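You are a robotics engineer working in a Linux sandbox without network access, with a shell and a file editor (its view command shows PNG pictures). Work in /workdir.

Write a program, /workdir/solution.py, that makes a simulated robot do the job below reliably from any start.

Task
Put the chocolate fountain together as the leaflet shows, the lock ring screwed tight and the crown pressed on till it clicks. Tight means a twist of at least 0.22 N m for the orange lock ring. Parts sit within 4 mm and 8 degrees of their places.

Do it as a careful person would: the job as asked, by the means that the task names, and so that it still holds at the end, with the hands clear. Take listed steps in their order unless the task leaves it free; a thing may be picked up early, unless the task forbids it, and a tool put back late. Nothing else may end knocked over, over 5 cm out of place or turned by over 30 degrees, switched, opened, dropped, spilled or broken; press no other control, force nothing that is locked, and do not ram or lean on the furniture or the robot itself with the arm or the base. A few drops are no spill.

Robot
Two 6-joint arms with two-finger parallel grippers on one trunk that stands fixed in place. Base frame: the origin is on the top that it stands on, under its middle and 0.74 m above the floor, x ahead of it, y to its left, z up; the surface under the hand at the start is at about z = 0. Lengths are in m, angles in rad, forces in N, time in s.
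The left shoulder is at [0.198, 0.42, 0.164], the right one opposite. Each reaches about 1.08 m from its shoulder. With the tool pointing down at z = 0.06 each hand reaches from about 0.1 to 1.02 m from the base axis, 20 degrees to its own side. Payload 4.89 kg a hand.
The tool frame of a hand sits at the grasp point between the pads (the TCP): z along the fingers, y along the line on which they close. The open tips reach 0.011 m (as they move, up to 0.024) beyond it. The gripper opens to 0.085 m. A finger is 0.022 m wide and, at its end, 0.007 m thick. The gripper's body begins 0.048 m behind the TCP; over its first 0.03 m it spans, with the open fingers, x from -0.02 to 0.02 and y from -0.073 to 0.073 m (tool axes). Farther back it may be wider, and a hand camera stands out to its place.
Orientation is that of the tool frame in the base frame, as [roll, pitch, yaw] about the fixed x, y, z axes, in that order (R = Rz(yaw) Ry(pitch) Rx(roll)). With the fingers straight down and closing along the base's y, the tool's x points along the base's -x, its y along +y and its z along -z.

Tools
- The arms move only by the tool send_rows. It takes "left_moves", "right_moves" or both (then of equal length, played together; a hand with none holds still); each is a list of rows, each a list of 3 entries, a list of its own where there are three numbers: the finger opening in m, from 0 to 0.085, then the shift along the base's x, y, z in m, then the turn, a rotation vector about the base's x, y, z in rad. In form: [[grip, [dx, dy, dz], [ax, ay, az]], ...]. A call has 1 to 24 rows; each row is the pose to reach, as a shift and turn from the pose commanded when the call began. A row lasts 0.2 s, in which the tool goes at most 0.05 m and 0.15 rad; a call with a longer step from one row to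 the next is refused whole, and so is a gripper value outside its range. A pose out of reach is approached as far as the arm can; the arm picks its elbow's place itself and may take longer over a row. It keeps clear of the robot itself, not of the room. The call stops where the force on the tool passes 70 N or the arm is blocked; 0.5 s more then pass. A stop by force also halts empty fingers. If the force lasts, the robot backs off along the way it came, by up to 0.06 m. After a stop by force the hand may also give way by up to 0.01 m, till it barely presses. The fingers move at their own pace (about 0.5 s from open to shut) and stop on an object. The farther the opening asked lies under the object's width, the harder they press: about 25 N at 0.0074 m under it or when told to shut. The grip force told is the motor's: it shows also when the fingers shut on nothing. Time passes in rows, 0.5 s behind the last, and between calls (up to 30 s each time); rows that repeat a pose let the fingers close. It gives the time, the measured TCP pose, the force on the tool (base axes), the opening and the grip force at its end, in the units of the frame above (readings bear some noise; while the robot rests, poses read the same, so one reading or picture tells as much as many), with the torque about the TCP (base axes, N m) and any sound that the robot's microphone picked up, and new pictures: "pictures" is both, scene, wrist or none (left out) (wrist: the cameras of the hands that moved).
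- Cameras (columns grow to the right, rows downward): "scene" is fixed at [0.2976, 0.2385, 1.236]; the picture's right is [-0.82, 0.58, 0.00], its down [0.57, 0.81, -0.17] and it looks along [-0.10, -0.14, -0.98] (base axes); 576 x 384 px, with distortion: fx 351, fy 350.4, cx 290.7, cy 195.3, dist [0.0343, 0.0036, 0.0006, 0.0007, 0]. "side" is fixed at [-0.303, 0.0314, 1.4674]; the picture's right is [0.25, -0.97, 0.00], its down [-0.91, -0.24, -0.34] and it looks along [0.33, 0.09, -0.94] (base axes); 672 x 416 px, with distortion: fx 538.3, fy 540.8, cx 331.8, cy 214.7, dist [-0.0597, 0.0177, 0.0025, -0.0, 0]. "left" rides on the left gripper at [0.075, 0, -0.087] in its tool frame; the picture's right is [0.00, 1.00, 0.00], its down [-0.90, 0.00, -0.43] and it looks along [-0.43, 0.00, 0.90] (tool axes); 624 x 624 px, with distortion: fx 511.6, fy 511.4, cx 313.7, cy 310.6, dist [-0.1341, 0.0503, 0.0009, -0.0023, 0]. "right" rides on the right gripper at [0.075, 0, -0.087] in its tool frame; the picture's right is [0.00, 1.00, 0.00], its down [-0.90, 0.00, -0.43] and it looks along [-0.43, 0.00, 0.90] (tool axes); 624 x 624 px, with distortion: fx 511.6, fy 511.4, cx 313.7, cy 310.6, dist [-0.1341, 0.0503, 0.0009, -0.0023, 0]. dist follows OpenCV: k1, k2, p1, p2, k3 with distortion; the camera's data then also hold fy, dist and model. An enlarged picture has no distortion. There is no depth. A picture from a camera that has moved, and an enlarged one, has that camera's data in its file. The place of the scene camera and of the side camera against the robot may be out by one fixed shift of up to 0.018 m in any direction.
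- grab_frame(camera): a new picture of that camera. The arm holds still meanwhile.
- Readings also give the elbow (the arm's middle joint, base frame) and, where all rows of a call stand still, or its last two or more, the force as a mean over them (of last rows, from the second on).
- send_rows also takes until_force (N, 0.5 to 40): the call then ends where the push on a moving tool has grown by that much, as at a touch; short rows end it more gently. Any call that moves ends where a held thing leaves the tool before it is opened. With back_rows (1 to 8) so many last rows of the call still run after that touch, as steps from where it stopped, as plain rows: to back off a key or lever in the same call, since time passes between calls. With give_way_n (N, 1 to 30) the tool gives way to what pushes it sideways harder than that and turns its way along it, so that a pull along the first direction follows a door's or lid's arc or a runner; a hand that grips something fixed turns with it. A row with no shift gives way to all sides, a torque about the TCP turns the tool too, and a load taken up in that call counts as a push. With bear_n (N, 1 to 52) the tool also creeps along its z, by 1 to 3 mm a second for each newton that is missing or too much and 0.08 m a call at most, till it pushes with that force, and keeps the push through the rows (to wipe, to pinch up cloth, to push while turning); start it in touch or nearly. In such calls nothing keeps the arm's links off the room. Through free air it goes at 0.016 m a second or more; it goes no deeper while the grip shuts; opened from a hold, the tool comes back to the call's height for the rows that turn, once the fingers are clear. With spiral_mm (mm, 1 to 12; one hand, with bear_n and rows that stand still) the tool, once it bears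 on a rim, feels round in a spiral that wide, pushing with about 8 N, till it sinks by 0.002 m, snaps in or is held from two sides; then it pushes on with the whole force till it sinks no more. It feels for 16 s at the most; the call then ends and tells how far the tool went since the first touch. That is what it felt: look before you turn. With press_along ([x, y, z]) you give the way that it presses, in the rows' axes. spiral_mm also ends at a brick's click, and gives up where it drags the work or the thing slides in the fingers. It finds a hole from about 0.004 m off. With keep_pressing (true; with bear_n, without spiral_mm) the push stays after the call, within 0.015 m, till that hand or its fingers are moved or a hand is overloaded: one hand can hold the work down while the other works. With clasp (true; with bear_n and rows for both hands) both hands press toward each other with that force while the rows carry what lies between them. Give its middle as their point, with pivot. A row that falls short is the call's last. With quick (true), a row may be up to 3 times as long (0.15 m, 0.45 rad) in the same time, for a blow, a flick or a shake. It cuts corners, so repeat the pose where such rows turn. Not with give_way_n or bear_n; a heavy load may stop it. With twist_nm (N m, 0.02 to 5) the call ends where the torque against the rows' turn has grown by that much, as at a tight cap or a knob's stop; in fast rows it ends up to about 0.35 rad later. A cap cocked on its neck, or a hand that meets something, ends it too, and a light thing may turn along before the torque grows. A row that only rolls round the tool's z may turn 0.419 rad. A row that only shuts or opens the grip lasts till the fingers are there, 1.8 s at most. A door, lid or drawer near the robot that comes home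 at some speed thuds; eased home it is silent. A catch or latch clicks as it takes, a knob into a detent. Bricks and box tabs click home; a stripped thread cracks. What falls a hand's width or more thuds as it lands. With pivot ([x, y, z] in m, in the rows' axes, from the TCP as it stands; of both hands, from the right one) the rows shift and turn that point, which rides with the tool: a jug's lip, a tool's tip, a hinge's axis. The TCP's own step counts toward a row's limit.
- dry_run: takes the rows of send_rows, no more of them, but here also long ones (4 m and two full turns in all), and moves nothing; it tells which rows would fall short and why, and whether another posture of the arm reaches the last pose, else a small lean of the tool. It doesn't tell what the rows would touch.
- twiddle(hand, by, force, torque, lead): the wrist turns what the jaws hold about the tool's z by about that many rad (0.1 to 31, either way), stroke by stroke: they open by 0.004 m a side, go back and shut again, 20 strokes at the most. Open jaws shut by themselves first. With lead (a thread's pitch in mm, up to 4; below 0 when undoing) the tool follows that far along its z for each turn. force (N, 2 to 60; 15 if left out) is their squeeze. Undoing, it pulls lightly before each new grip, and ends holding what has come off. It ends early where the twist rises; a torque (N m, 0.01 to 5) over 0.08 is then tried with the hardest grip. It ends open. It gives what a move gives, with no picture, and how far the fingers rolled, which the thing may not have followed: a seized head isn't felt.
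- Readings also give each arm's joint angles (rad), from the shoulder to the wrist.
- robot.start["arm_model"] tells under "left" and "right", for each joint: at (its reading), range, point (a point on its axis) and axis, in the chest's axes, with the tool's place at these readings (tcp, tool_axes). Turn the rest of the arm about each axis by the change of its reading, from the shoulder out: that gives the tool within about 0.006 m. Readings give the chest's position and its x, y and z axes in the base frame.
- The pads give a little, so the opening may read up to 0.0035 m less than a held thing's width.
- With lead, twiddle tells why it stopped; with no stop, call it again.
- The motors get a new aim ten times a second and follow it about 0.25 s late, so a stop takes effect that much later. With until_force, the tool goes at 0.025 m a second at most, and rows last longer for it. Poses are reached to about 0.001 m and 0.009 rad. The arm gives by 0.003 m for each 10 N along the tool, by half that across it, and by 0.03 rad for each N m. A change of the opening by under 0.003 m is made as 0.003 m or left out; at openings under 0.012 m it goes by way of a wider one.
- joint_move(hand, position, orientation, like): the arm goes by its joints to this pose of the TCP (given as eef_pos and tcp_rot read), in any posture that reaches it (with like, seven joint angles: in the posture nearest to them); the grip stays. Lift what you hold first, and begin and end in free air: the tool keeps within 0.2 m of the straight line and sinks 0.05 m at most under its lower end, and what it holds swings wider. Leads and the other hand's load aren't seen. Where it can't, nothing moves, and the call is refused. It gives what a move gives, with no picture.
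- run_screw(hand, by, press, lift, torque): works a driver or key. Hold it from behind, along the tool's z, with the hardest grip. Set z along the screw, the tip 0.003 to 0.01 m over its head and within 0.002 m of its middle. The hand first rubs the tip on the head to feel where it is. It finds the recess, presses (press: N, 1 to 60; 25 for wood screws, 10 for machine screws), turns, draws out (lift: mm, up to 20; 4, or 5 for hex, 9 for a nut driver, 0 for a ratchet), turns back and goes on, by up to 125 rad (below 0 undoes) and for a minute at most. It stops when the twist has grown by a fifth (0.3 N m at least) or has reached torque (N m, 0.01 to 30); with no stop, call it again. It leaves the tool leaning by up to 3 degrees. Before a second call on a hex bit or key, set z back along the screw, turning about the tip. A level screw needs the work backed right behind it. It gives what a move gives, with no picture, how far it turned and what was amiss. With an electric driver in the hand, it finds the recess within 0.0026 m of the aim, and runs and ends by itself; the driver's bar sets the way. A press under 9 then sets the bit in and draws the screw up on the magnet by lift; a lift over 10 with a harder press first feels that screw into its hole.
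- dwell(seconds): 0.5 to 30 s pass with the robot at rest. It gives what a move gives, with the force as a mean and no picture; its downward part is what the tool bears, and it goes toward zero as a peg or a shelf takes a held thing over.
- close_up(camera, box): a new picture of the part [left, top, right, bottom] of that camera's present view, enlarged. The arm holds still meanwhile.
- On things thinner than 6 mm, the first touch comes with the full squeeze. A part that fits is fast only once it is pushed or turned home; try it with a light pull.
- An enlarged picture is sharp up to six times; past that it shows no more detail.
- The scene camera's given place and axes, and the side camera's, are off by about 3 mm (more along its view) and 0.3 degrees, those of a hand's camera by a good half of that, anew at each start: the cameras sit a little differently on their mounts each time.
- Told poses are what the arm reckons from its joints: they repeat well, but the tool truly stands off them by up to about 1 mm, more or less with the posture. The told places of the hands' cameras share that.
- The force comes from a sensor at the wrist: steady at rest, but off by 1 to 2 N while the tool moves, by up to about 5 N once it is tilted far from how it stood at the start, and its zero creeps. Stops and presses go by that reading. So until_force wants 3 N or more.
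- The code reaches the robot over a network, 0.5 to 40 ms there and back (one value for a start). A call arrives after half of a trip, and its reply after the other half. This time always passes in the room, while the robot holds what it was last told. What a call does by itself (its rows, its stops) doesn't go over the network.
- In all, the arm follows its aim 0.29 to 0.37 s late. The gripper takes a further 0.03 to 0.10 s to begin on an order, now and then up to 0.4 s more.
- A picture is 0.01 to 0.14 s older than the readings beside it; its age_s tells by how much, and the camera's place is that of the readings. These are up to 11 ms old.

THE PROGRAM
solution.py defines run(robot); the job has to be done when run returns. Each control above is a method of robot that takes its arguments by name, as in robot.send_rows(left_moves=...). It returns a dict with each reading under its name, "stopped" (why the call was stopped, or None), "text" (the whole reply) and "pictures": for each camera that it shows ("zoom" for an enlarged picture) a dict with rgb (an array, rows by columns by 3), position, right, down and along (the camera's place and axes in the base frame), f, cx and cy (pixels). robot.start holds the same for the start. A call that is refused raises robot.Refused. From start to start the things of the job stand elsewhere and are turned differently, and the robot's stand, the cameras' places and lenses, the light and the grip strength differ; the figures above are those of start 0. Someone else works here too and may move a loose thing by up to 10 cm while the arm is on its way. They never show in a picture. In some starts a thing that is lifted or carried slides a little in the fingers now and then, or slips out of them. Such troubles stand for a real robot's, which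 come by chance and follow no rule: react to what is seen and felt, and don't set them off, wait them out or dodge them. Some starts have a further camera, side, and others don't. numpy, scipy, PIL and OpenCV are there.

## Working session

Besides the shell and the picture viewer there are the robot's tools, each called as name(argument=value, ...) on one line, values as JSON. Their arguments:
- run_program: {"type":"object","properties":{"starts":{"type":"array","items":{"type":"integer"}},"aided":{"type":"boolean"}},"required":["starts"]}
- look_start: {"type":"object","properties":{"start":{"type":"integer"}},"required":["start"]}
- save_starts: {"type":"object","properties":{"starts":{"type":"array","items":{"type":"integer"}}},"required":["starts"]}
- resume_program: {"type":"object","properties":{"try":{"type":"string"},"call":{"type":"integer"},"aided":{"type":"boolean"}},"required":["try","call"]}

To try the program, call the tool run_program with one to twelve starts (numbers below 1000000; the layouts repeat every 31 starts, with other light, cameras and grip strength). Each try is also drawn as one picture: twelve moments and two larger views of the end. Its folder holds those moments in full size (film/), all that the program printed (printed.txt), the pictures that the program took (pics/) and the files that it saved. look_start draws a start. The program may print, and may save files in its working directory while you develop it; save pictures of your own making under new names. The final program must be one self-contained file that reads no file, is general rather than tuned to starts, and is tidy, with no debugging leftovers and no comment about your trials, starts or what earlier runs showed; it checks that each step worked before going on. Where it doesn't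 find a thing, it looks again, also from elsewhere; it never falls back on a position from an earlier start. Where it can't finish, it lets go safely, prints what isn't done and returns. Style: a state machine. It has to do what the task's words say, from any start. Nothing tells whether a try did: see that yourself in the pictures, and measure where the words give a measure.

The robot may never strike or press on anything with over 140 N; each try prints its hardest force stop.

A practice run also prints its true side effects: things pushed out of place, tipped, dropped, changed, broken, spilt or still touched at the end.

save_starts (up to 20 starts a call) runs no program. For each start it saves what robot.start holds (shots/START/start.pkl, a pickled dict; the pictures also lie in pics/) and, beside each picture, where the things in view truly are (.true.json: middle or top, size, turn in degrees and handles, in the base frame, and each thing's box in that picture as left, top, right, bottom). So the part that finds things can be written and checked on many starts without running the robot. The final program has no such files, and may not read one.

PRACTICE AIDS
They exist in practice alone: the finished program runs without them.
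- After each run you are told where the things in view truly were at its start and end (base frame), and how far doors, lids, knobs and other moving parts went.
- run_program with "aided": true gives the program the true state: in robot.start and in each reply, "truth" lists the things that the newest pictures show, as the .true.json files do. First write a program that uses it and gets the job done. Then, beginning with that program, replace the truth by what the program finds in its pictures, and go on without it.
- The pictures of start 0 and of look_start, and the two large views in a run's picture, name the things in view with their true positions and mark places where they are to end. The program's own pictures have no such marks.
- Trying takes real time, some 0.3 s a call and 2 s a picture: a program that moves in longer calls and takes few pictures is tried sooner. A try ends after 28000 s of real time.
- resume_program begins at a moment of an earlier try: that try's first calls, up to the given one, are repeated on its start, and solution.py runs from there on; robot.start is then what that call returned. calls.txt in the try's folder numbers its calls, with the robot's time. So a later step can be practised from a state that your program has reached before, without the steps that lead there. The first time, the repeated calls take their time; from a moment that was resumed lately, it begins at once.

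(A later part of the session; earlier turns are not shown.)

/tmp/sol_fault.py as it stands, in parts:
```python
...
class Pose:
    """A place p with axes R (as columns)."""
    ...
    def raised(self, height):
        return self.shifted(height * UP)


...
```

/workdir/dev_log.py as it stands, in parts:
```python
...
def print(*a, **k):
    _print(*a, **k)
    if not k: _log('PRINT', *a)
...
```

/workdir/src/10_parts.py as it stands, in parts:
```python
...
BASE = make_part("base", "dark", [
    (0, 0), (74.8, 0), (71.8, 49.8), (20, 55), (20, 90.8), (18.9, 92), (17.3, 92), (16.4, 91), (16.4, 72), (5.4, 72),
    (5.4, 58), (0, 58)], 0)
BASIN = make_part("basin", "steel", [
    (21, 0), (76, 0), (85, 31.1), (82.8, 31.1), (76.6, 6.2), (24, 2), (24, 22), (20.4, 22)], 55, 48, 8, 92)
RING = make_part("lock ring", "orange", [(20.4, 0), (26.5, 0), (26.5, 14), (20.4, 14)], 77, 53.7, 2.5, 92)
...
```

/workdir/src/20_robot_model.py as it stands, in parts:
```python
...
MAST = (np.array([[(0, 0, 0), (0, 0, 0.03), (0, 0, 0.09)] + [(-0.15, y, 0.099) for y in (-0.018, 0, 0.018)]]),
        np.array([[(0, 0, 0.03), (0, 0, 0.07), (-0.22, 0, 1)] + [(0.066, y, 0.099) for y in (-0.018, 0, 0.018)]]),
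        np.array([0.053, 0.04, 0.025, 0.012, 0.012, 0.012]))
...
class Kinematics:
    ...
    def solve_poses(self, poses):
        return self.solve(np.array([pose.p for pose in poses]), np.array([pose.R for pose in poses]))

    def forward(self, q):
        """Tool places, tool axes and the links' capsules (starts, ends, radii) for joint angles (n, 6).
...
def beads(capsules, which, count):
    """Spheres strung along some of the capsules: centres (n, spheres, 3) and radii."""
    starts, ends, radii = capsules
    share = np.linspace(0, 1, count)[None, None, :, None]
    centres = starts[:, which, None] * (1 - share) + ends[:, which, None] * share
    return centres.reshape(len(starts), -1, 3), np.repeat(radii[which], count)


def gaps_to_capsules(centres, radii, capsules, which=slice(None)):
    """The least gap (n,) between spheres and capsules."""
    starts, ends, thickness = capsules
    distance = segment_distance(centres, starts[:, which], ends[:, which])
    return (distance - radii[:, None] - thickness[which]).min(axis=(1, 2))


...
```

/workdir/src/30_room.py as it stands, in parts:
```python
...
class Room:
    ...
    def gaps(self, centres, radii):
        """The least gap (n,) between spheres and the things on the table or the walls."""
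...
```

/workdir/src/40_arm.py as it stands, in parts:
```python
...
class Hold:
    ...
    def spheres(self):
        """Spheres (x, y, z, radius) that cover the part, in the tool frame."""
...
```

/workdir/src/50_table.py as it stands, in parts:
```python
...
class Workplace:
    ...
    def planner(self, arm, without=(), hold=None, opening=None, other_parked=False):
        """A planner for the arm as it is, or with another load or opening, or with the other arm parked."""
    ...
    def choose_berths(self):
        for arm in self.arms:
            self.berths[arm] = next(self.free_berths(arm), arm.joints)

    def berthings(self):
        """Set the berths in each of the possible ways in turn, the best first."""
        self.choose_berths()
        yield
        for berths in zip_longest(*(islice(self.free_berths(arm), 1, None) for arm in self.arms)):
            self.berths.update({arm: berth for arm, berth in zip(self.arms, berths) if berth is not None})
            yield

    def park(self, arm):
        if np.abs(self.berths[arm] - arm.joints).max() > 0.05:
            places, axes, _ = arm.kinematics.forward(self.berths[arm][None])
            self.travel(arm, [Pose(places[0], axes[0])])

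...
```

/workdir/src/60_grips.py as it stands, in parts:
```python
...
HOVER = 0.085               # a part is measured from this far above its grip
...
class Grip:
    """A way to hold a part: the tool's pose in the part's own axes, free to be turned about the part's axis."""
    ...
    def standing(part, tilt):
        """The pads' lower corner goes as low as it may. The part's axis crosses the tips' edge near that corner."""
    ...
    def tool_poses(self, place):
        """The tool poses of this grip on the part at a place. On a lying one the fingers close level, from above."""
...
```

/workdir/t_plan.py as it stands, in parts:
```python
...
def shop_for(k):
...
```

```bash
cd /workdir && ls runs/072_start24825 runs/072_start24825/film; cat runs/072_start24825/printed.txt | head -60; cat t_plan.py; cat dev.py; cat t_ringroom2.py
```

```text
runs/072_start24825:
calls.txt
film
film.png
pics
printed.txt
solution.py

runs/072_start24825/film:
00_0s.png
01_23s.png
02_47s.png
03_82s.png
04_117s.png
05_146s.png
06_163s.png
07_207s.png
08_265s.png
09_320s.png
10_371s.png
11_416s.png
basin: fitted, +0.0 mm from its seat, leaning by 0.1 degrees
lock ring: it is not where it was
lock ring: no arm can bring it to the fountain from where it was seen
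lock ring: no arm can bring it to the fountain from where it was seen
lock ring: no arm can bring it to the fountain from where it was seen
lock ring: no arm can bring it to the fountain from where it was seen
lock ring: no arm can bring it to the fountain from where it was seen
lock ring: no arm can bring it to the fountain from where it was seen
lock ring: no arm can bring it to the fountain from where it was seen
lock ring: no arm can bring it to the fountain from where it was seen
lock ring: no arm can bring it to the fountain from where it was seen
lock ring: no arm can bring it to the fountain from where it was seen
lock ring: no arm can bring it to the fountain from where it was seen
lock ring: no arm can bring it to the fountain from where it was seen
Not done: lock ring, auger, column, large tier, medium tier, small tier, crown
"""plans for every part of every layout, from the truth; argv: [m<seed>] layouts  (m: the target is moved 4-10 cm before it is taken)"""
from dev import *;load('60')
import fake
from multiprocessing import Pool
P={p.name:p for p in LEAFLET_ORDER}
A=pickle.load(open('allT.pkl','rb'))
def shop_for(k):
    T=A[k];f=fake.Fake(k,Kinematics);w=Workplace(f);w.table.bare[:]=True
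    for n,t in T.items():
        if n in NAMES:
            p=P[NAMES[n]];c=np.array([*t['centre'][:2],0])
            w.places[p]=Pose(c+t['foot_top_z'][0]*UP) if not t['tilt'] else p.solid.lying(np.array([.44,-.9,0])).shifted(c)
    if k==17:w.places[RING]=Pose(np.array([.129,.564,0]))
    l=T['leaflet'];R=turn(np.radians(l['yaw']+90)*UP);w.leaflet=Pose(np.array([*l['centre'][:2],0])-R@[.0965,0,0],R)
    for n in ('drying block','milk pan','leaflet'):
        if n not in T: continue
        t=T[n];q=Pose(np.array([*t['centre'][:2],0]),turn(np.radians(t['yaw'])*UP)).inward(w.table.points)
        w.table.bare&=~((abs(q[...,0])<t['size'][0]/2)&(abs(q[...,1])<t['size'][1]/2))
    w.bounds=np.array([[-1,-.75],[.78,.84]])
    return w
def displace(w,part,rng):
    if part is AUGER or w.places[part].p[2]>0.003 or w.places[part].lean>1: return
    for _ in range(100):
        a=rng.uniform(0,6.3);p=w.places[part].p+rng.uniform(.04,.1)*np.array([np.cos(a),np.sin(a),0]);r=part.solid.radius
        posts=np.vstack([w.posts([part]),[[.06,.42,.08,0],[.06,-.42,.08,0],[0,0,.06,0]]])
        if (length(posts[:,:2]-p[:2])-posts[:,2]).min()>r+.015 and p[0]>0 and -.55<p[1]<.7 and w.table.at(w.table.bare,p+(r+.015)*circle(12)).all():
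            w.places[part]=Pose(p);return
def one(job):
    k,seed=job
    w=shop_for(k);line=f'{k:2d}';t0=time.time();rng=np.random.default_rng([k,seed or 0]);moved=set()
    for a in w.arms+w.arms[:1]: w.choose_berths();w.park(a)
    while len(w.fitted)<9:
        turn_of=LEAFLET_ORDER[len(w.fitted)]
        if os.environ.get('PUT') and turn_of not in moved and turn_of.name[:3]==os.environ['PUT'].split()[0]: w.places[turn_of]=Pose(np.array([*map(float,os.environ['PUT'].split()[1:]),0]));moved.add(turn_of)
        if seed and turn_of not in moved: displace(w,turn_of,rng);moved.add(turn_of)
        try: plan=next_plan(w)
        except Setback as e: line+=f' | {turn_of.name[:3]} NONE {w.places[turn_of].p[:2].round(3)}';w.places.pop(turn_of);w.fitted.append(turn_of);continue
        part=plan.grip.part;c=Chooser(w,part)
        a=plan.arm;a.calibrated=True;w.park(w.other(a));a.set_grip(plan.grip.opening);w.travel(a,[plan.tool.raised(HOVER)])
        cost=c.take_costs(a,plan.grip,w.places[part])[1].min();a.move([plan.tool.shifted(c.lift(w.places[part])[-1])]);del w.places[part];a.hold=plan.grip.hold
        poses,costs=c.put_costs(a,a.hold,plan.spot);o=np.argsort(costs);up=HOVER if plan.spot is not None else part.mouth+.02-poses[0].carry(a.hold.pose).p[2]
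        a.set_grip(plan.grip.width);w.travel(a,[poses[i].raised(up) for i in o if costs[i]<9]);a.hold=None
        tilt=np.degrees(np.arctan2(plan.grip.tool.axis[0],-plan.grip.tool.axis[2]))
        b=np.degrees(w.berths[w.other(a)][0])
        line+=f' | {part.name[:3]} {a.name[0]}{tilt:+3.0f}'+(f' {cost:.1f}/{costs.min():.1f}' if cost+costs.min()>.9 else '')+(f' b{b:.0f}' if abs(b+50)>1 else '')+('' if plan.spot is None else f' via {plan.spot[:2].round(2)}')
        if plan.spot is None: w.fitted.append(part)
        else: w.places[part]=Pose(plan.spot)
    if not seed or 'NONE' in line or 'via' in line or os.environ.get('V'): print(line,f'{time.time()-t0:.0f}s',seed or '',flush=True)
def safe(job):
    try: one(job)
    except Exception as e:
        import traceback;print(job,'EXC',traceback.format_exc()[-400:])
if __name__=='__main__':
    seeds=[int(a[1:]) for a in sys.argv[1:] if a[0]=='m'] or [None]
    Pool(2).map(safe,[(k,s) for s in seeds for k in [int(a) for a in sys.argv[1:] if a[0]!='m'] or range(31)],1)
"""dev helpers: load the sources"""
import glob,pickle,sys,time,os
def load(upto="99"):
    g=sys._getframe(1).f_globals
    for f in sorted(glob.glob('/workdir/src/*.py')):
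        if os.path.basename(f)[:2]<=upto: exec(compile(open(f).read(),f,'exec'),g)
NAMES={'fountain base':'base','fountain basin':'basin','orange lock ring':'lock ring','white auger':'auger','fountain column':'column','large tier':'large tier','medium tier':'medium tier','small tier':'small tier','purple crown':'crown'}
import sys, json, glob, numpy as np, solution as S, fake
from solution import *
s=29
for c in ([0.074,0.172,0],):
  for fitted,height in (([BASE,BASIN],THREAD_START+Grip.standing(RING,0.0).tool.p[2]),(list(LEAFLET_ORDER[:-1]),0.2513)):
    f=fake.Fake(s,S.Kinematics); shop=Workplace(f)
    c=np.array(c); shop.places={BASE:Pose(c)}; shop.fitted=fitted
    shop.bounds[1]=[1.0,1.1]
    poses=[Pose(c+height*UP,tool_axes(y)) for y in YAWS]
    for _ in shop.berthings():
        out=[]
        for arm in shop.arms:
            pl=shop.planner(arm,[BASE],opening=.078,other_parked=True)
            j=arm.kinematics.solve_poses(poses); cl=pl.clearance(j)
            out.append(f'{arm.name} berth {np.round(np.degrees(shop.berths[arm][0]))} n={int((cl>0).sum())} max={cl.max()*1000:.0f}')
        print(height,out)
```

```bash
cd /workdir && cat src/30_room.py
```

```text
# --------------------------------------------------------------------------------------- the room and paths

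LEAFLET_WIDTH, LEAFLET_DEPTH = 0.42, 0.193
LEAFLET_TOP = np.array([0.153, 0.0, 0.265])     # the upper edge of its leaning face, from the lower one
CLUTTER_HEIGHT = 0.16       # nothing loose on the table is taller


@dataclass
class Room:
    """What an arm has to keep clear of, apart from itself."""
    other_arm: tuple            # its capsules
    posts: np.ndarray           # upright cylinders on the table: x, y, radius, height
    leaflet: Pose               # the middle of its lower edge, x pointing away from the robot; or None
    bounds: np.ndarray          # the least and the greatest x and y

    def gaps(self, centres, radii):
        """The least gap (n,) between spheres and the things on the table or the walls."""
        gap = np.minimum(centres[..., :2] - self.bounds[0], self.bounds[1] - centres[..., :2]).min(axis=-1)
        if len(self.posts):
            beside = length(centres[..., None, :2] - self.posts[:, :2]) - self.posts[:, 2]
            above = centres[..., None, 2] - self.posts[:, 3]
            outside = np.hypot(np.maximum(beside, 0), np.maximum(above, 0))
            gap = np.minimum(gap, (outside + np.minimum(np.maximum(beside, above), 0)).min(axis=-1))
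        if self.leaflet is not None:
            x, y, z = np.moveaxis(self.leaflet.inward(centres), -1, 0)
            face = (z * LEAFLET_TOP[0] - x * LEAFLET_TOP[2]) / length(LEAFLET_TOP)
            sides = [face, -x, x - LEAFLET_DEPTH, z - LEAFLET_TOP[2], np.abs(y) - LEAFLET_WIDTH / 2]
            gap = np.minimum(gap, np.max(sides, axis=0) - 0.008)
        return (gap - radii).min(axis=1)

    def spare(self, spheres, mast, other_arm, things):
        """The room (n,) that spheres have beyond these margins."""
        return np.min([gaps_to_capsules(*spheres, MAST) - mast, gaps_to_capsules(*spheres, self.other_arm) - other_arm,
                       self.gaps(*spheres) - things], axis=0)


class Planner:
    """Tells how much room one arm has in given postures, and finds paths between them."""

    LINK_MARGIN = 0.033
    SHUN = 0.15                 # the joints keep this far from a shunned posture

    def __init__(self, kinematics, shunned, room, hand_room, opening, load=None):
        """The hand's room lacks those things that the hand is meant to work on."""
        self.kinematics, self.shunned, self.room, self.hand_room = kinematics, shunned, room, hand_room
        self.hand = hand_spheres(opening)
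        self.load = np.zeros((0, 4)) if load is None else load

    def clearance(self, q):
        """The room to spare (n,) beyond the needed margins; below zero, a posture is not allowed."""
        spare = np.full(len(q), -1.0)
        valid = np.flatnonzero(~np.isnan(q[:, 0]))
        for first in range(0, len(valid), 400):
            rows = valid[first:first + 400]
            spare[rows] = self._clearance(q[rows])
        return spare

    def _clearance(self, q):
        places, axes, own = self.kinematics.forward(q)
        hand, load = ((places[:, None] + np.einsum("nij,kj->nki", axes, spheres[:, :3]), spheres[:, 3])
                      for spheres in (self.hand, self.load))
        wrist = beads(own, [6, 7], 5)
        links = beads(own, [2, 3, 4, 5], 7)
        gaps = [gaps_to_capsules(*hand, own, [0, 3, 4]) - 0.03,
                gaps_to_capsules(*hand, own, [1]) - 0.045,
                gaps_to_capsules(*hand, own, [2]) - 0.022,
                gaps_to_capsules(*wrist, own, slice(0, 4)) - 0.045,
                (hand[0][..., 2] - hand[1])[:, hand[1] > 0.015].min(axis=1) - 0.008,
                (wrist[0][..., 2] - wrist[1]).min(axis=1) - 0.045]
        gaps += [self.hand_room.spare(hand, mast=0.008, other_arm=0.048, things=0.005),
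                 self.room.spare(wrist, mast=0.035, other_arm=0.052, things=0.03),
                 self.room.spare(links, mast=0.045, other_arm=0.052, things=self.LINK_MARGIN)]
        gaps += [0.1 * (length(q - posture) - self.SHUN) for posture in self.shunned]
        if len(self.load):
            gaps += [gaps_to_capsules(*load, own, slice(0, 5)) - 0.02,
                     self.hand_room.spare(load, mast=0.0, other_arm=0.02, things=0.004)]
            gaps += [gaps_to_capsules(*load, arm, [3]) - 0.03 for arm in (own, self.room.other_arm)]
        return np.min(gaps, axis=0)

    def clearance_of(self, poses):
        return self.clearance(self.kinematics.solve_poses(poses))

    def barred(self, a, b):
        """Does something by the arm's foot keep its shoulder from swinging between the postures a and b?

        A shoulder that is too close to a thing already is free to swing away from it.
        """
        headings = np.arange(-np.pi, np.pi, 0.03)
        gaps = self.room.gaps(*beads(self.kinematics.forward(np.outer(headings, np.eye(6)[0]))[2], [2], 7))
        start, end = a[..., :1], b[..., :1]
        passed = (headings > np.minimum(start, end) + 0.1) & (headings < np.maximum(start, end) - 0.1)
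        needed = np.minimum(self.LINK_MARGIN, np.interp(start, headings, gaps)) - 0.001
        return np.any(passed & (gaps < needed), axis=-1)

    def _upright_leg(self, q, height):
        """The postures on the way straight up from q to a height."""
        places, axes, _ = self.kinematics.forward(q[None])
        rise = height - places[0, 2]
        if rise < 0.005:
            return q[None]
        steps = np.linspace(0, rise, int(rise / 0.012) + 2)[1:, None]
        leg = self.kinematics.solve(places + steps * UP, np.repeat(axes, len(steps), axis=0))
        return np.unwrap(np.vstack([q, leg]), axis=0)

    @staticmethod
    def _swing(a, b):
        weight = np.array([1.0, 1.0, 1.0, 0.6, 0.6, 0.3])
        return np.linspace(a, b, int(np.max(np.abs(b - a) * weight) / 0.025) + 2)

    def _lowest(self, q):
        places, axes, _ = self.kinematics.forward(q)
        spheres = np.vstack([self.hand, self.load])
        return (places[:, None, 2] + axes[:, 2] @ spheres[:, :3].T - spheres[:, 3]).min(axis=1)

    def route(self, start, goal):
        """Postures (n, 6) that lead up from start, across and down to goal; or None."""
        if self.barred(start, goal):
            return None
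        ends = np.array([start, goal])
        near_ends = np.minimum(self.clearance(ends) - 0.003, 0.0)
        top = self.kinematics.forward(ends)[0][:, 2].max()
        legs = []
        for height in [top] + [h for h in (0.16, 0.22, 0.28, 0.34, 0.4, 0.46, 0.52) if h > top + 0.02]:
            up, down = self._upright_leg(start, height), self._upright_leg(goal, height)
            if self.clearance(up).min() >= near_ends[0] and self.clearance(down).min() >= near_ends[1]:
                legs.append((up, down))
        legs.append((start[None], goal[None]))
        for wanted in (0.02, 0.0):
            for up, down in legs:
                across = self._swing(up[-1], down[-1])
                if self._passable(across, wanted):
                    return np.vstack([up, across, down[::-1]])
        for via in self._detours(start, goal):
            for up, down in legs[::-2]:
                first, second = self._swing(up[-1], via), self._swing(via, down[-1])
                if self._passable(first, 0.0) and self._passable(second, 0.0):
                    return np.vstack([up, first, second, down[::-1]])
        return None

    def _passable(self, q, wanted):
        """Is there the wanted room all along? Close to its ends a swing may be as tight and low as they are."""
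        places = self.kinematics.forward(q)[0]
        gone = np.stack([length(places - places[end]) + 0.1 * np.abs(q - q[end]).max(axis=1) for end in (0, -1)])
        lowest = self._lowest(q)
        if np.any(lowest < np.minimum(CLUTTER_HEIGHT + 0.015, (lowest[[0, -1], None] - 0.03 + 0.5 * gone).min(axis=0))):
            return False
        spare = self.clearance(q)
        return np.all(spare >= np.minimum(wanted, (spare[[0, -1], None] - 0.004 + 0.1 * gone).min(axis=0)))

    def _detours(self, start, goal):
        """Free and high postures to pass through: those that lengthen the way least, then some of the others."""
        spread = np.array([0.7, 0.4, 0.4, 0.5, 0.4, 0.8])
        q = (start + goal) / 2 + spread * np.random.default_rng(0).normal(size=(500, 6))
        q = self.kinematics.solve(*self.kinematics.forward(q)[:2])
        q = q[self.clearance(q) > 0.02]
        q = q[self._lowest(q) > CLUTTER_HEIGHT + 0.015]
        q = q[np.argsort(length(q - start) + length(q - goal))]
        return np.vstack([q[:40], q[40::5]])
```

View /workdir/runs/072_start24825/film.png

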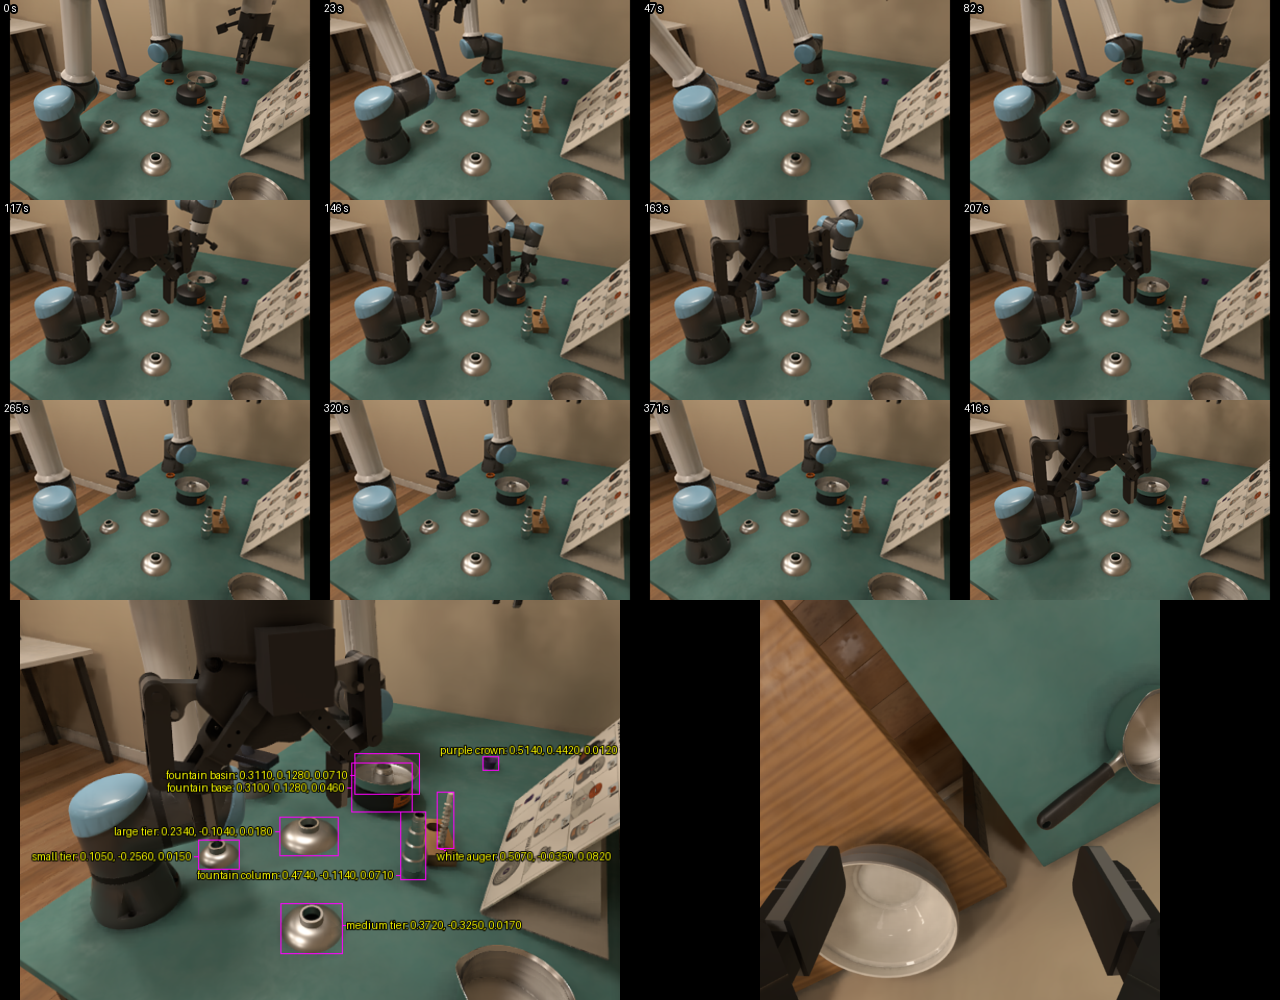

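```bash
cd /workdir && python -c "print(24825%31)"; PUT="loc 0.100 0.312" timeout 250 python t_plan.py 25; cat src/50_table.py | sed -n 1,260p
```

```text
25
(25, None) EXC xcept Setback as e: line+=f' | {turn_of.name[:3]} NONE {w.places[turn_of].p[:2].round(3)}';w.places.pop(turn_of);w.fitted.append(turn_of);continue
                                                             ~~~~~~~~^^^^^^^^^
KeyError: Part(name='lock ring', colour='orange', solid=<__main__.Solid object at 0x7fd6f1fa1810>, seat=0.077, grip_width=0.053700000000000005, grip_low=0.0025, mouth=0.092)



# ------------------------------------------------------------------------------------- what is on the table

SIGHT = 0.76                # up to this distance a hand's camera tells the parts apart


class TableMap:
    """Which cells of the table top the cameras have seen from near enough, and which were bare."""

    CELL = 0.01

    def __init__(self):
        x, y = np.meshgrid(np.arange(-0.15, 1.0, self.CELL), np.arange(-1.0, 1.1, self.CELL), indexing="ij")
        self.points = np.stack([x, y, 0 * x], axis=-1)
        self.work_area = (1.0 * ((x > 0) & (x < 0.62) & (y > -0.55) & (y < 0.72))
                          + 0.25 * ((x > -0.08) & (x < 0.8) & (y > -0.65) & (y < 0.85)))
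        self.searched = np.zeros(x.shape, bool)
        self.bare = np.zeros(x.shape, bool)

    def note(self, view):
        pixels = view.project(self.points)
        self.bare |= pick(view.clear & view.colours["table"], pixels)
        well_inside = cv2.erode(view.clear.astype(np.uint8), np.ones((31, 31))) > 0
        self.searched |= pick(well_inside, pixels) & (length(self.points - view.camera.p) < SIGHT)

    def at(self, layer, points):
        return pick(layer.T, (points[..., :2] - self.points[0, 0, :2]) / self.CELL)

    def solid_patches(self):
        """The middles of the patches of bare table that are too big to be specks."""
        return self.points[cv2.erode(self.bare.astype(np.uint8), np.ones((5, 5))) > 0]

    def find_leaflet(self, views):
        """The leaflet's pose, from where the lower and side edges of its face stand out against the table; or None."""
        ahead, across, _ = np.eye(3)
        lower, side = np.linspace(-0.2, 0.2, 12)[:, None] * across, np.linspace(0.1, 0.65, 12)[:, None] * LEAFLET_TOP
        edges = np.array([lower, side + LEAFLET_WIDTH / 2 * across, side - LEAFLET_WIDTH / 2 * across])
        inward = 0.011 * np.array([ahead, -across, across])[:, None]
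        places = self.points[np.all(np.abs(self.points[..., :2] - [0.55, 0]) < [0.25, 0.6], axis=-1)]
        yaws = np.radians(np.arange(-36, 37, 2))
        shares = np.zeros((len(yaws), len(places), 3))
        for share, yaw in zip(shares, yaws):
            on, off = (places[:, None, None] + (edges + way * inward) @ turn(yaw * UP).T for way in (1, -1))
            possible = self.at(self.bare, 2 * on[:, 0] - off[:, 0]).sum(axis=1) < 2
            stands_out = table_shows = False
            for view in views:
                table = view.clear & view.colours["table"]
                inside, outside = view.project(on[possible]), view.project(off[possible])
                stands_out |= pick(view.clear & ~table, inside) & pick(table, outside)
                table_shows |= pick(table, inside)
            share[possible] = np.mean(stands_out - 3.0 * table_shows, axis=2)
        merits = np.minimum(shares[..., 0], shares[..., 1:].max(axis=2)) + 0.2 * shares.sum(axis=2)
        if merits.max() < 0.6:
            return None
        best_yaws, best_places = np.nonzero(merits > merits.max() - 0.05)
        return Pose(places[best_places].mean(axis=0), turn(yaws[best_yaws].mean() * UP))


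class Workplace:
    """Both arms and what is known of the things round them."""

    # Joint angles that keep an arm out of the way: turned outward, or else drawn up high.
    BERTHS = np.array([[np.radians(heading), -0.15, elbow, elbow - 0.15, np.pi / 2, 0.0]
                       for elbow, headings in ((1.55, (-50, -35, -70)), (1.0, (-20, -90, -5, 15, 35, 50)))
                       for heading in headings])

    def __init__(self, robot):
        self.robot = robot
        self.arms = [Arm(robot, "left"), Arm(robot, "right")]
        self.table = TableMap()
        self.leaflet = None
        self.places = {}            # the poses of the loose parts and of the base
        self.fallen = set()         # parts that have slipped out of the fingers, or may have tumbled unseen
        self.bumps = []             # thin posts where the fingers have met something
        self.fitted = [BASE]
        self.berths = {}
        reached = np.vstack([self.spheres_of(arm, arm.joints)[0] for arm in self.arms])[:, :2]
        self.bounds = np.array([[-1.0, min(reached[:, 1].min() - 0.12, -0.72)],
                                np.maximum(reached.max(axis=0) + 0.06, [0.72, 0.65])])

    def other(self, arm):
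        return self.arms[1 - self.arms.index(arm)]

    @staticmethod
    def spheres_of(arm, joints):
        """Centres and radii of spheres that cover an arm's links and its hand."""
        places, axes, capsules = arm.kinematics.forward(joints[None])
        centres, radii = beads(capsules, list(range(8)), 7)
        hand = hand_spheres(arm.opening)
        return np.vstack([centres[0], places + hand[:, :3] @ axes[0].T]), np.r_[radii, hand[:, 3]]

    def screens(self, arm, joints):
        """Spheres that can block the view of an arm in this posture: its links, the other arm and the mast."""
        mast = beads(MAST, list(range(6)), 24)
        own = beads(arm.kinematics.forward(joints[None])[2], list(range(5)), 9)
        centres, radii = self.spheres_of(self.other(arm), self.other(arm).joints)
        return np.vstack([mast[0][0], own[0][0], centres]), np.r_[mast[1], own[1], radii]

    def on_fountain(self, pose):
        return length(flat(pose.p - self.places[BASE].p)) < 0.02

    def note_bump(self, arm):
        """Either finger may have met it."""
        for side in (-1, 1):
            x, y, z = arm.pose.outward([0, side * (arm.opening / 2 + 0.01), fingertip(arm.opening)])
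            self.bumps.append((x, y, MM, z))

    def posts(self, without=()):
        """Upright cylinders (x, y, radius, height) that cover the fountain, the loose parts and the bumps."""
        posts = list(self.bumps)
        for part, pose in self.places.items():
            if part in without:
                continue
            if pose.lean > 0.3:
                spots = pose.outward(np.linspace(0, part.solid.height, 8)[:, None] * UP)
                posts += [(x, y, part.solid.radius, z + part.solid.radius) for x, y, z in spots]
            else:
                pieces = [(piece, piece.seat) for piece in self.fitted] if part is BASE else [(part, pose.p[2])]
                posts += [(*pose.p[:2], radius, foot + height)
                          for piece, foot in pieces for radius, height in piece.solid.steps]
        return np.array(posts)

    def planner(self, arm, without=(), hold=None, opening=None, other_parked=False):
        """A planner for the arm as it is, or with another load or opening, or with the other arm parked."""
        other = self.other(arm)
        places, axes, links = other.kinematics.forward((self.berths[other] if other_parked else other.joints)[None])
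        hand = hand_spheres(other.opening)
        if other.hold is not None:
            hand = np.vstack([hand, other.hold.spheres()])
        balls = (places + hand[:, :3] @ axes[0].T)[None]
        capsules = tuple(np.hstack(both) for both in zip(links, (balls, balls, hand[:, 3])))
        hold = hold or arm.hold
        rooms = [Room(capsules, self.posts(left_out), self.leaflet, self.bounds) for left_out in ((), without)]
        opening = arm.opening if opening is None else opening
        return Planner(arm.kinematics, arm.shunned, *rooms, opening, hold and hold.spheres())

    def path(self, arm, goal):
        """Tool poses that lead the arm to the goal, or None."""
        joints = arm.kinematics.solve_poses([goal])[0]
        route = None if np.isnan(joints[0]) else self.planner(arm).route(arm.joints, joints)
        if route is None:
            return None
        places, axes, _ = arm.kinematics.forward(route)
        return [Pose(*pose) for pose in zip(places[1:-1], axes[1:-1])] + [goal]

    def travel(self, arm, goals):
        """Take the arm to the first of the goals that there is a way to, and tell which that is."""
        for goal in goals:
            path = self.path(arm, goal)
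            if path:
                arm.move(path)
                return goal
        raise Setback(f"the {arm.name} arm finds no way")

    def foreseen(self, part, done=False):
        """The workplace as it will be when a part's turn has come, or when it is done."""
        later = copy(self)
        later.fitted = LEAFLET_ORDER[:LEAFLET_ORDER.index(part) + done]
        later.places = {other: pose for other, pose in self.places.items() if other not in later.fitted[1:]}
        return later

    def free_berths(self, arm):
        """The berths that the arm has a way to, and that the fountain will not grow into."""
        now, later = self.planner(arm), self.foreseen(CROWN, done=True).planner(arm)
        free = np.minimum(now.clearance(self.BERTHS), later.clearance(self.BERTHS)) > 0.002
        return (joints for joints in self.BERTHS[free] if now.route(arm.joints, joints) is not None)

    def choose_berths(self):
        for arm in self.arms:
            self.berths[arm] = next(self.free_berths(arm), arm.joints)

    def berthings(self):
        """Set the berths in each of the possible ways in turn, the best first."""
        self.choose_berths()
        yield
        for berths in zip_longest(*(islice(self.free_berths(arm), 1, None) for arm in self.arms)):
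            self.berths.update({arm: berth for arm, berth in zip(self.arms, berths) if berth is not None})
            yield

    def park(self, arm):
        if np.abs(self.berths[arm] - arm.joints).max() > 0.05:
            places, axes, _ = arm.kinematics.forward(self.berths[arm][None])
            self.travel(arm, [Pose(places[0], axes[0])])

    def park_both(self):
        """One arm may have to make way before the other can get to its best berth."""
        for arm in self.arms + self.arms[:1]:
            self.choose_berths()
            self.park(arm)

    def look(self, arm):
        """A new view from the arm's camera. The part in its hand counts as hiding what is behind it."""
        arm.stand(1, pictures="wrist")
        camera = arm.pose.carry(arm.mount)
        robot_parts = screened(camera.p, camera.outward(arm.rays.reshape(-1, 3)), *self.screens(arm, arm.joints))
        view = arm.view(arm.unshaded() & arm.past_load() & ~arm.enlarged(robot_parts))
        self.table.note(view)
        return view

    def visible_shares(self, arm, poses, points, weights, margin=1):
        """Which share of the weighted points the camera would see from each tool pose; 0 if it can't go there."""
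        joints = arm.kinematics.solve_poses(poses)
        clear = cv2.erode((arm.unshaded() & arm.past_load()).astype(np.uint8), np.ones((margin, margin))) > 0
        shares = np.zeros(len(poses))
        for i in np.flatnonzero(self.planner(arm).clearance(joints) > 0.005):
            camera = poses[i].carry(arm.mount)
            pixels = arm.lens.project(camera.inward(points))
            shown = np.flatnonzero(pick(clear, pixels) & (length(points - camera.p) < SIGHT))
            shares[i] = weights[shown][~screened(camera.p, points[shown], *self.screens(arm, joints[i]))].sum()
        return shares / weights.sum()

    def overlook(self, wanted, earlier):
        """Take a view from high up, and from elsewhere than the earlier ones, that shows most of the wanted cells."""
        points, weights = (layer[::3, ::3][wanted[::3, ::3] > 0] for layer in (self.table.points, wanted))
        offers = []
        for arm in self.arms:
            poses = [arm.gazing(np.array([x, y, 0.0]), 0.56, yaw, slant)
                     for x in (0.1, 0.25, 0.4, 0.55) for y in np.arange(-0.5, 0.7, 0.165)
                     for yaw in np.arange(8) * np.pi / 4 for slant in (0.0, 0.35)]
            poses = [pose for pose in poses if all(length(pose.outward(arm.mount.p) - view.camera.p) > 0.08
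                                                   for view in earlier)]
            shares = self.visible_shares(arm, poses, points, weights, 33)
            offers += [(share / (1 + 0.08 * arm.way_to(pose)), arm, pose)
                       for share, pose in zip(shares, poses) if share > 0]
        view = self.look_from_best(offers)
        if view is None:
            raise Setback("no camera gets to where it is needed")
        return view

    def look_from_best(self, offers):
        """A view from the best of the offered (merit, arm, tool pose) that there is a way to; or None."""
        for _, arm, pose in sorted(offers, key=lambda offer: -offer[0])[:12]:
            path = self.path(arm, pose)
            if path:
                arm.move(path)
                return self.look(arm)
        return None

    def update_bounds(self):
        """Let the arms go as far as the table has been seen to reach, since walls may stand beyond it."""
        patches = self.table.solid_patches()[:, :2]
        if len(patches):
            self.bounds[0, 1] = min(self.bounds[0, 1], patches[:, 1].min() - 0.15)
            self.bounds[1] = np.maximum(self.bounds[1], patches.max(axis=0) + 0.03)
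```

```bash
cd /workdir && cat > t_foot.py <<'EOF'
import t_plan
from t_plan import *
k=int(sys.argv[1]);xy=[float(v) for v in sys.argv[2:4]]
w=shop_for(k)
for a in w.arms+w.arms[:1]: w.choose_berths();w.park(a)
w.fitted=[BASE,BASIN];del w.places[BASIN]
w.places[RING]=Pose(np.array([*xy,0]))
def terms(self,q):
    places, axes, own = self.kinematics.forward(q)
    hand, load = ((places[:, None] + np.einsum("nij,kj->nki", axes, spheres[:, :3]), spheres[:, 3]) for spheres in (self.hand, self.load))
    wrist = beads(own, [6, 7], 5); links = beads(own, [2, 3, 4, 5], 7)
    d={'h-own034':gaps_to_capsules(*hand, own, [0, 3, 4]) - 0.03,'h-own1':gaps_to_capsules(*hand, own, [1]) - 0.045,'h-own2':gaps_to_capsules(*hand, own, [2]) - 0.022,
       'w-own':gaps_to_capsules(*wrist, own, slice(0, 4)) - 0.045,'h-tab':(hand[0][..., 2] - hand[1])[:, hand[1] > 0.015].min(axis=1) - 0.008,'w-tab':(wrist[0][..., 2] - wrist[1]).min(axis=1) - 0.045}
    for n,s,room,m in (('h',hand,self.hand_room,(.008,.048,.005)),('w',wrist,self.room,(.035,.052,.03)),('l',links,self.room,(.045,.052,.033))):
        d[n+'-mast']=gaps_to_capsules(*s,MAST)-m[0];d[n+'-other']=gaps_to_capsules(*s,room.other_arm)-m[1];d[n+'-things']=room.gaps(*s)-m[2]
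    return d
for _ in w.berthings():
  print('berths',[np.degrees(w.berths[a][0]).round() for a in w.arms])
  for arm in w.arms:
    best=[]
    for tilt in (-55,-48,-42,-37,-28,-18,-9,0,9,20,30,38,45,52):
        g=Grip.standing(RING,np.radians(tilt));poses=g.tool_poses(w.places[RING])
        pl=w.planner(arm,[RING],None,g.width+.012,other_parked=True)
        for i,p in enumerate(poses):
            q=arm.kinematics.solve_poses([p,p.raised(.04),p.raised(HOVER)])
            if np.isnan(q).any(): continue
            d={n:v.min() for n,v in terms(pl,q).items()}
            best.append((min(d.values()),tilt,i,sorted((round(v*1000),n) for n,v in d.items())[:3]))
    best.sort(reverse=True)
    print(' ',arm.name,[(round(b[0]*1000),)+b[1:] for b in best[:3]])
EOF
timeout 250 python t_foot.py 25 0.100 0.312; sed -n 1,140p src/20_robot_model.py
```

```text
berths [np.float64(-50.0), np.float64(-50.0)]
  left [(4, -55, 19, [(4, 'h-own034'), (4, 'h-own1'), (13, 'h-tab')]), (2, -48, 19, [(2, 'h-own034'), (2, 'h-own1'), (14, 'h-own2')]), (1, 45, 7, [(1, 'h-own034'), (1, 'h-own1'), (5, 'h-tab')])]
  right [(-43, 45, 4, [(-43, 'h-other'), (-25, 'w-mast'), (-18, 'l-mast')]), (-45, 52, 4, [(-45, 'w-mast'), (-41, 'h-other'), (-35, 'l-mast')]), (-46, -48, 16, [(-46, 'h-other'), (-35, 'w-mast'), (-25, 'l-mast')])]
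berths [np.float64(-35.0), np.float64(-35.0)]
  left [(4, -55, 19, [(4, 'h-own034'), (4, 'h-own1'), (13, 'h-tab')]), (2, -48, 19, [(2, 'h-own034'), (2, 'h-own1'), (14, 'h-own2')]), (1, 45, 7, [(1, 'h-own034'), (1, 'h-own1'), (5, 'h-tab')])]
  right [(-57, -55, 14, [(-57, 'h-other'), (-38, 'l-mast'), (12, 'w-mast')]), (-57, -55, 15, [(-57, 'h-other'), (-43, 'l-mast'), (-20, 'w-mast')]), (-58, 52, 2, [(-58, 'h-other'), (-32, 'l-mast'), (-12, 'h-tab')])]
berths [np.float64(-20.0), np.float64(-20.0)]
  left [(4, -55, 19, [(4, 'h-own034'), (4, 'h-own1'), (13, 'h-tab')]), (2, -48, 19, [(2, 'h-own034'), (2, 'h-own1'), (14, 'h-own2')]), (1, 45, 7, [(1, 'h-own034'), (1, 'h-own1'), (5, 'h-tab')])]
  right [(-76, 52, 13, [(-76, 'h-other'), (-12, 'h-tab'), (13, 'w-other')]), (-79, 52, 1, [(-79, 'h-other'), (-32, 'l-mast'), (-31, 'w-other')]), (-79, 52, 2, [(-79, 'h-other'), (-32, 'l-mast'), (-12, 'h-tab')])]
berths [np.float64(-90.0), np.float64(-5.0)]
  left [(4, -55, 19, [(4, 'h-own034'), (4, 'h-own1'), (13, 'h-tab')]), (2, -48, 19, [(2, 'h-own034'), (2, 'h-own1'), (14, 'h-own2')]), (1, 45, 7, [(1, 'h-own034'), (1, 'h-own1'), (5, 'h-tab')])]
  right [(-17, -42, 19, [(-17, 'h-other'), (-10, 'w-mast'), (3, 'w-things')]), (-18, 38, 7, [(-18, 'h-other'), (4, 'w-mast'), (13, 'w-things')]), (-18, 45, 7, [(-18, 'w-mast'), (-17, 'h-other'), (-3, 'w-things')])]
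berths [np.float64(-5.0), np.float64(15.0)]
  left [(4, -55, 19, [(4, 'h-own034'), (4, 'h-own1'), (13, 'h-tab')]), (2, -48, 19, [(2, 'h-own034'), (2, 'h-own1'), (14, 'h-own2')]), (1, 45, 7, [(1, 'h-own034'), (1, 'h-own1'), (5, 'h-tab')])]
  right [(-54, -55, 0, [(-54, 'h-other'), (13, 'h-tab'), (40, 'l-mast')]), (-55, 52, 12, [(-55, 'h-other'), (-12, 'h-tab'), (37, 'l-mast')]), (-61, 45, 12, [(-61, 'h-other'), (5, 'h-tab'), (30, 'l-mast')])]
berths [np.float64(15.0), np.float64(35.0)]
  left [(4, -55, 19, [(4, 'h-own034'), (4, 'h-own1'), (13, 'h-tab')]), (2, -48, 19, [(2, 'h-own034'), (2, 'h-own1'), (14, 'h-own2')]), (1, 45, 7, [(1, 'h-own034'), (1, 'h-own1'), (5, 'h-tab')])]
  right [(-35, -55, 22, [(-35, 'h-other'), (6, 'w-things'), (8, 'l-things')]), (-36, 52, 10, [(-36, 'h-other'), (-12, 'h-tab'), (16, 'w-things')]), (-37, -48, 22, [(-37, 'h-other'), (17, 'h-tab'), (26, 'w-things')])]
berths [np.float64(35.0), np.float64(50.0)]
  left [(4, -55, 19, [(4, 'h-own034'), (4, 'h-own1'), (13, 'h-tab')]), (2, -48, 19, [(2, 'h-own034'), (2, 'h-own1'), (14, 'h-own2')]), (1, 45, 7, [(1, 'h-own034'), (1, 'h-own1'), (5, 'h-tab')])]
  right [(-19, -48, 20, [(-19, 'h-other'), (-11, 'l-things'), (-11, 'w-things')]), (-19, 52, 8, [(-19, 'l-things'), (-19, 'w-things'), (-18, 'h-other')]), (-21, 45, 8, [(-21, 'h-other'), (-3, 'l-things'), (-2, 'w-things')])]
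berths [np.float64(50.0), np.float64(50.0)]
  left [(4, -55, 19, [(4, 'h-own034'), (4, 'h-own1'), (13, 'h-tab')]), (2, -48, 19, [(2, 'h-own034'), (2, 'h-own1'), (14, 'h-own2')]), (1, 45, 7, [(1, 'h-own034'), (1, 'h-own1'), (5, 'h-tab')])]
  right [(-17, -42, 19, [(-17, 'h-other'), (-10, 'w-mast'), (3, 'w-things')]), (-18, 38, 7, [(-18, 'h-other'), (4, 'w-mast'), (13, 'w-things')]), (-18, 45, 7, [(-18, 'w-mast'), (-17, 'h-other'), (-3, 'w-things')])]


# ------------------------------------------------------------------------------------------ the robot's shape

SHOULDER_HEIGHT, UPPER_ARM, FOREARM, WRIST_SIDE, WRIST_LINK, HAND_LENGTH = 0.164, 0.425, 0.392, 0.134, 0.1, 0.2422
JOINT_MARGIN = 0.06
FULL_OPENING = 0.085
PAD_HALF_WIDTH = 0.011
GAZE = 0.22                 # the middle of what the fingers leave free of a picture lies this far from the tool's z

# The outline (x, z) of the hand's underside between the fingers, in the tool frame.
UNDERSIDE = MM * np.array([(-55, -82), (-20, -78), (-20, -48), (20, -48), (20, -78), (98, -78)])

# The camera mast between the arms as capsules (starts, ends, radii): its foot, its neck, its pole and its plate.
MAST = (np.array([[(0, 0, 0), (0, 0, 0.03), (0, 0, 0.09)] + [(-0.15, y, 0.099) for y in (-0.018, 0, 0.018)]]),
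        np.array([[(0, 0, 0.03), (0, 0, 0.07), (-0.22, 0, 1)] + [(0.066, y, 0.099) for y in (-0.018, 0, 0.018)]]),
        np.array([0.053, 0.04, 0.025, 0.012, 0.012, 0.012]))


def fingertip(opening):
    """How far the fingertips reach beyond the TCP: the fingers swing on links 57 mm long."""
    return 0.011 + 0.94 * (np.sqrt(0.05715 ** 2 - (opening / 2 - 0.0049) ** 2) - 0.043)


def hand_spheres(opening):
    """Spheres (x, y, z, radius) that cover the hand, in the tool frame."""
    half, tip = opening / 2, fingertip(opening)
    spheres = [(0, 0, z, 0.04) for z in (-0.125, -0.16, -0.2)]
    spheres += [(0.081, 0, -0.098, 0.024), (0.05, 0, -0.112, 0.015), (-0.04, 0, -0.1, 0.026), (0, 0, -0.072, 0.024)]
    for side in (-1, 1):
        spheres += [(0, side * 0.03, -0.072, 0.024), (0, side * 0.055, -0.068, 0.022),
                    (0, side * (half / 2 + 0.037), -0.046, 0.02), (0, side * (half + 0.02), tip - 0.046, 0.018),
                    (0, side * (half + 0.006), tip - 0.022, 0.014), (0.006, side * (half + 0.003), tip - 0.005, 0.007),
                    (-0.006, side * (half + 0.003), tip - 0.005, 0.007)]
    return np.array(spheres)


def finger_blocks(opening):
    """The corners of convex blocks that cover the fingers, in the tool frame."""
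    half, tip = opening / 2, fingertip(opening)
    sections = [(0.012, [(half - 0.001, tip + 0.001), (half + 0.009, tip + 0.001), (half - 0.001, -0.06),
                         (half + 0.02, -0.06)]),
                (0.014, [(half + 0.004, tip - 0.012), (half + 0.016, tip - 0.012), (half + 0.02, tip - 0.04),
                         (half + 0.004, tip - 0.04)]),
                (0.02, [(half, tip - 0.04), (half + 0.028, tip - 0.036), (half / 2 + 0.058, -0.046), (0.075, -0.07),
                        (0.004, -0.06)])]
    return [np.array([(x, side * y, z) for y, z in section for x in (-depth, depth)])
            for depth, section in sections for side in (-1, 1)]


class Kinematics:
    """One six-joint arm in its working posture: elbow up, wrist outward. The two arms mirror each other."""

    def __init__(self, model):
        self.foot = flat(model["point"][0])
        self.mirror = -np.sign(self.foot[1])
        self.limits = self.six(model["range"])

    @staticmethod
    def six(values):
        """The robot tells of seven joints, of which the third is fixed."""
        return np.delete(np.array(values, float), 2, axis=0)

    def _heading(self, q1):
        ahead = np.stack([np.cos(q1), self.mirror * np.sin(q1), 0 * q1], axis=-1)
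        return ahead, self.mirror * np.cross(UP, ahead)

    def solve(self, places, axes):
        """Joint angles (n, 6) for tool poses; a row is NaN where its pose is out of reach."""
        tool_x, tool_z = axes[..., 0], axes[..., 2]
        wrist = places - HAND_LENGTH * tool_z - self.foot
        with np.errstate(invalid="ignore"):
            q1 = np.arctan2(self.mirror * wrist[:, 1], wrist[:, 0]) - np.arcsin(WRIST_SIDE / length(wrist[:, :2]))
            ahead, side = self._heading(q1)
            dip = np.arctan2(-dot(tool_z, ahead), -tool_z[..., 2])
            link = np.cos(dip)[:, None] * ahead - np.sin(dip)[:, None] * UP
            out = dot(wrist, ahead) - WRIST_LINK * np.cos(dip)
            high = wrist[:, 2] - SHOULDER_HEIGHT + WRIST_LINK * np.sin(dip)
            q3 = np.arccos((out ** 2 + high ** 2 - UPPER_ARM ** 2 - FOREARM ** 2) / (2 * UPPER_ARM * FOREARM))
            q2 = np.arctan2(out, high) - np.arctan2(FOREARM * np.sin(q3), UPPER_ARM + FOREARM * np.cos(q3))
            q5 = np.arccos(dot(tool_z, side))
            q6 = np.arctan2(-self.mirror * dot(tool_x, np.cross(tool_z, link)), -dot(tool_x, link))
        q = np.stack([q1, q2, q3, q2 + q3 - dip, q5, q6], axis=1)
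        usable = np.all((q > self.limits[:, 0] + JOINT_MARGIN) & (q < self.limits[:, 1] - JOINT_MARGIN), axis=1)
        usable &= (length(wrist[:, :2]) > WRIST_SIDE + 0.012) & (q3 > 0.25) & (np.abs(q5 - np.pi / 2) < 1.25)
        q[~usable] = np.nan
        return q

    def solve_poses(self, poses):
        return self.solve(np.array([pose.p for pose in poses]), np.array([pose.R for pose in poses]))

    def forward(self, q):
        """Tool places, tool axes and the links' capsules (starts, ends, radii) for joint angles (n, 6).

        The capsules are: foot, base, shoulder, upper arm, forearm, elbow and the two wrist links.
        """
        q1, q2, q3, q4, q5, q6 = (q[:, [i]] for i in range(6))
        ahead, side = self._heading(q1[:, 0])
        foot = self.foot + 0 * ahead
        shoulder = foot + SHOULDER_HEIGHT * UP
        elbow = shoulder + UPPER_ARM * (np.sin(q2) * ahead + np.cos(q2) * UP)
        wrist = elbow + FOREARM * (np.sin(q2 + q3) * ahead + np.cos(q2 + q3) * UP)
        dip = q2 + q3 - q4
        link = np.cos(dip) * ahead - np.sin(dip) * UP
        tool_z = np.cos(q5) * side - np.sin(q5) * (np.sin(dip) * ahead + np.cos(dip) * UP)
        tool_x = -np.cos(q6) * link - self.mirror * np.sin(q6) * np.cross(tool_z, link)
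        knee = wrist + WRIST_SIDE * side
        places = knee + WRIST_LINK * link + HAND_LENGTH * tool_z
        capsules = [(foot, foot + 0.02 * UP, 0.075), (foot + 0.06 * UP, foot + 0.184 * UP, 0.06),
                    (shoulder + 0.038 * side, shoulder + 0.158 * side, 0.06),
                    (shoulder + 0.138 * side, elbow + 0.138 * side, 0.05),
                    (elbow + 0.007 * side, wrist + 0.007 * side, 0.038),
                    (elbow + 0.02 * side, elbow + 0.155 * side, 0.06),
                    (wrist - 0.013 * side, wrist + 0.127 * side, 0.04),
                    (knee - 0.01 * link, knee + 0.11 * link, 0.04)]
        starts, ends, radii = zip(*capsules)
        axes = np.stack([tool_x, np.cross(tool_z, tool_x), tool_z], axis=2)
        return places, axes, (np.stack(starts, axis=1), np.stack(ends, axis=1), np.array(radii))


def beads(capsules, which, count):
    """Spheres strung along some of the capsules: centres (n, spheres, 3) and radii."""
    starts, ends, radii = capsules
    share = np.linspace(0, 1, count)[None, None, :, None]
    centres = starts[:, which, None] * (1 - share) + ends[:, which, None] * share
    return centres.reshape(len(starts), -1, 3), np.repeat(radii[which], count)


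def gaps_to_capsules(centres, radii, capsules, which=slice(None)):
    """The least gap (n,) between spheres and capsules."""
    starts, ends, thickness = capsules
    distance = segment_distance(centres, starts[:, which], ends[:, which])
    return (distance - radii[:, None] - thickness[which]).min(axis=(1, 2))


def screened(eye, points, centres, radii):
    """Does one of the spheres lie between the eye and each of the points?"""
    along = unit(points - eye) @ (centres - eye).T
    near = dot(centres - eye, centres - eye) - along ** 2 < radii ** 2
    return np.any(near & (along > 0) & (along < length(points - eye)[:, None]), axis=1)
```

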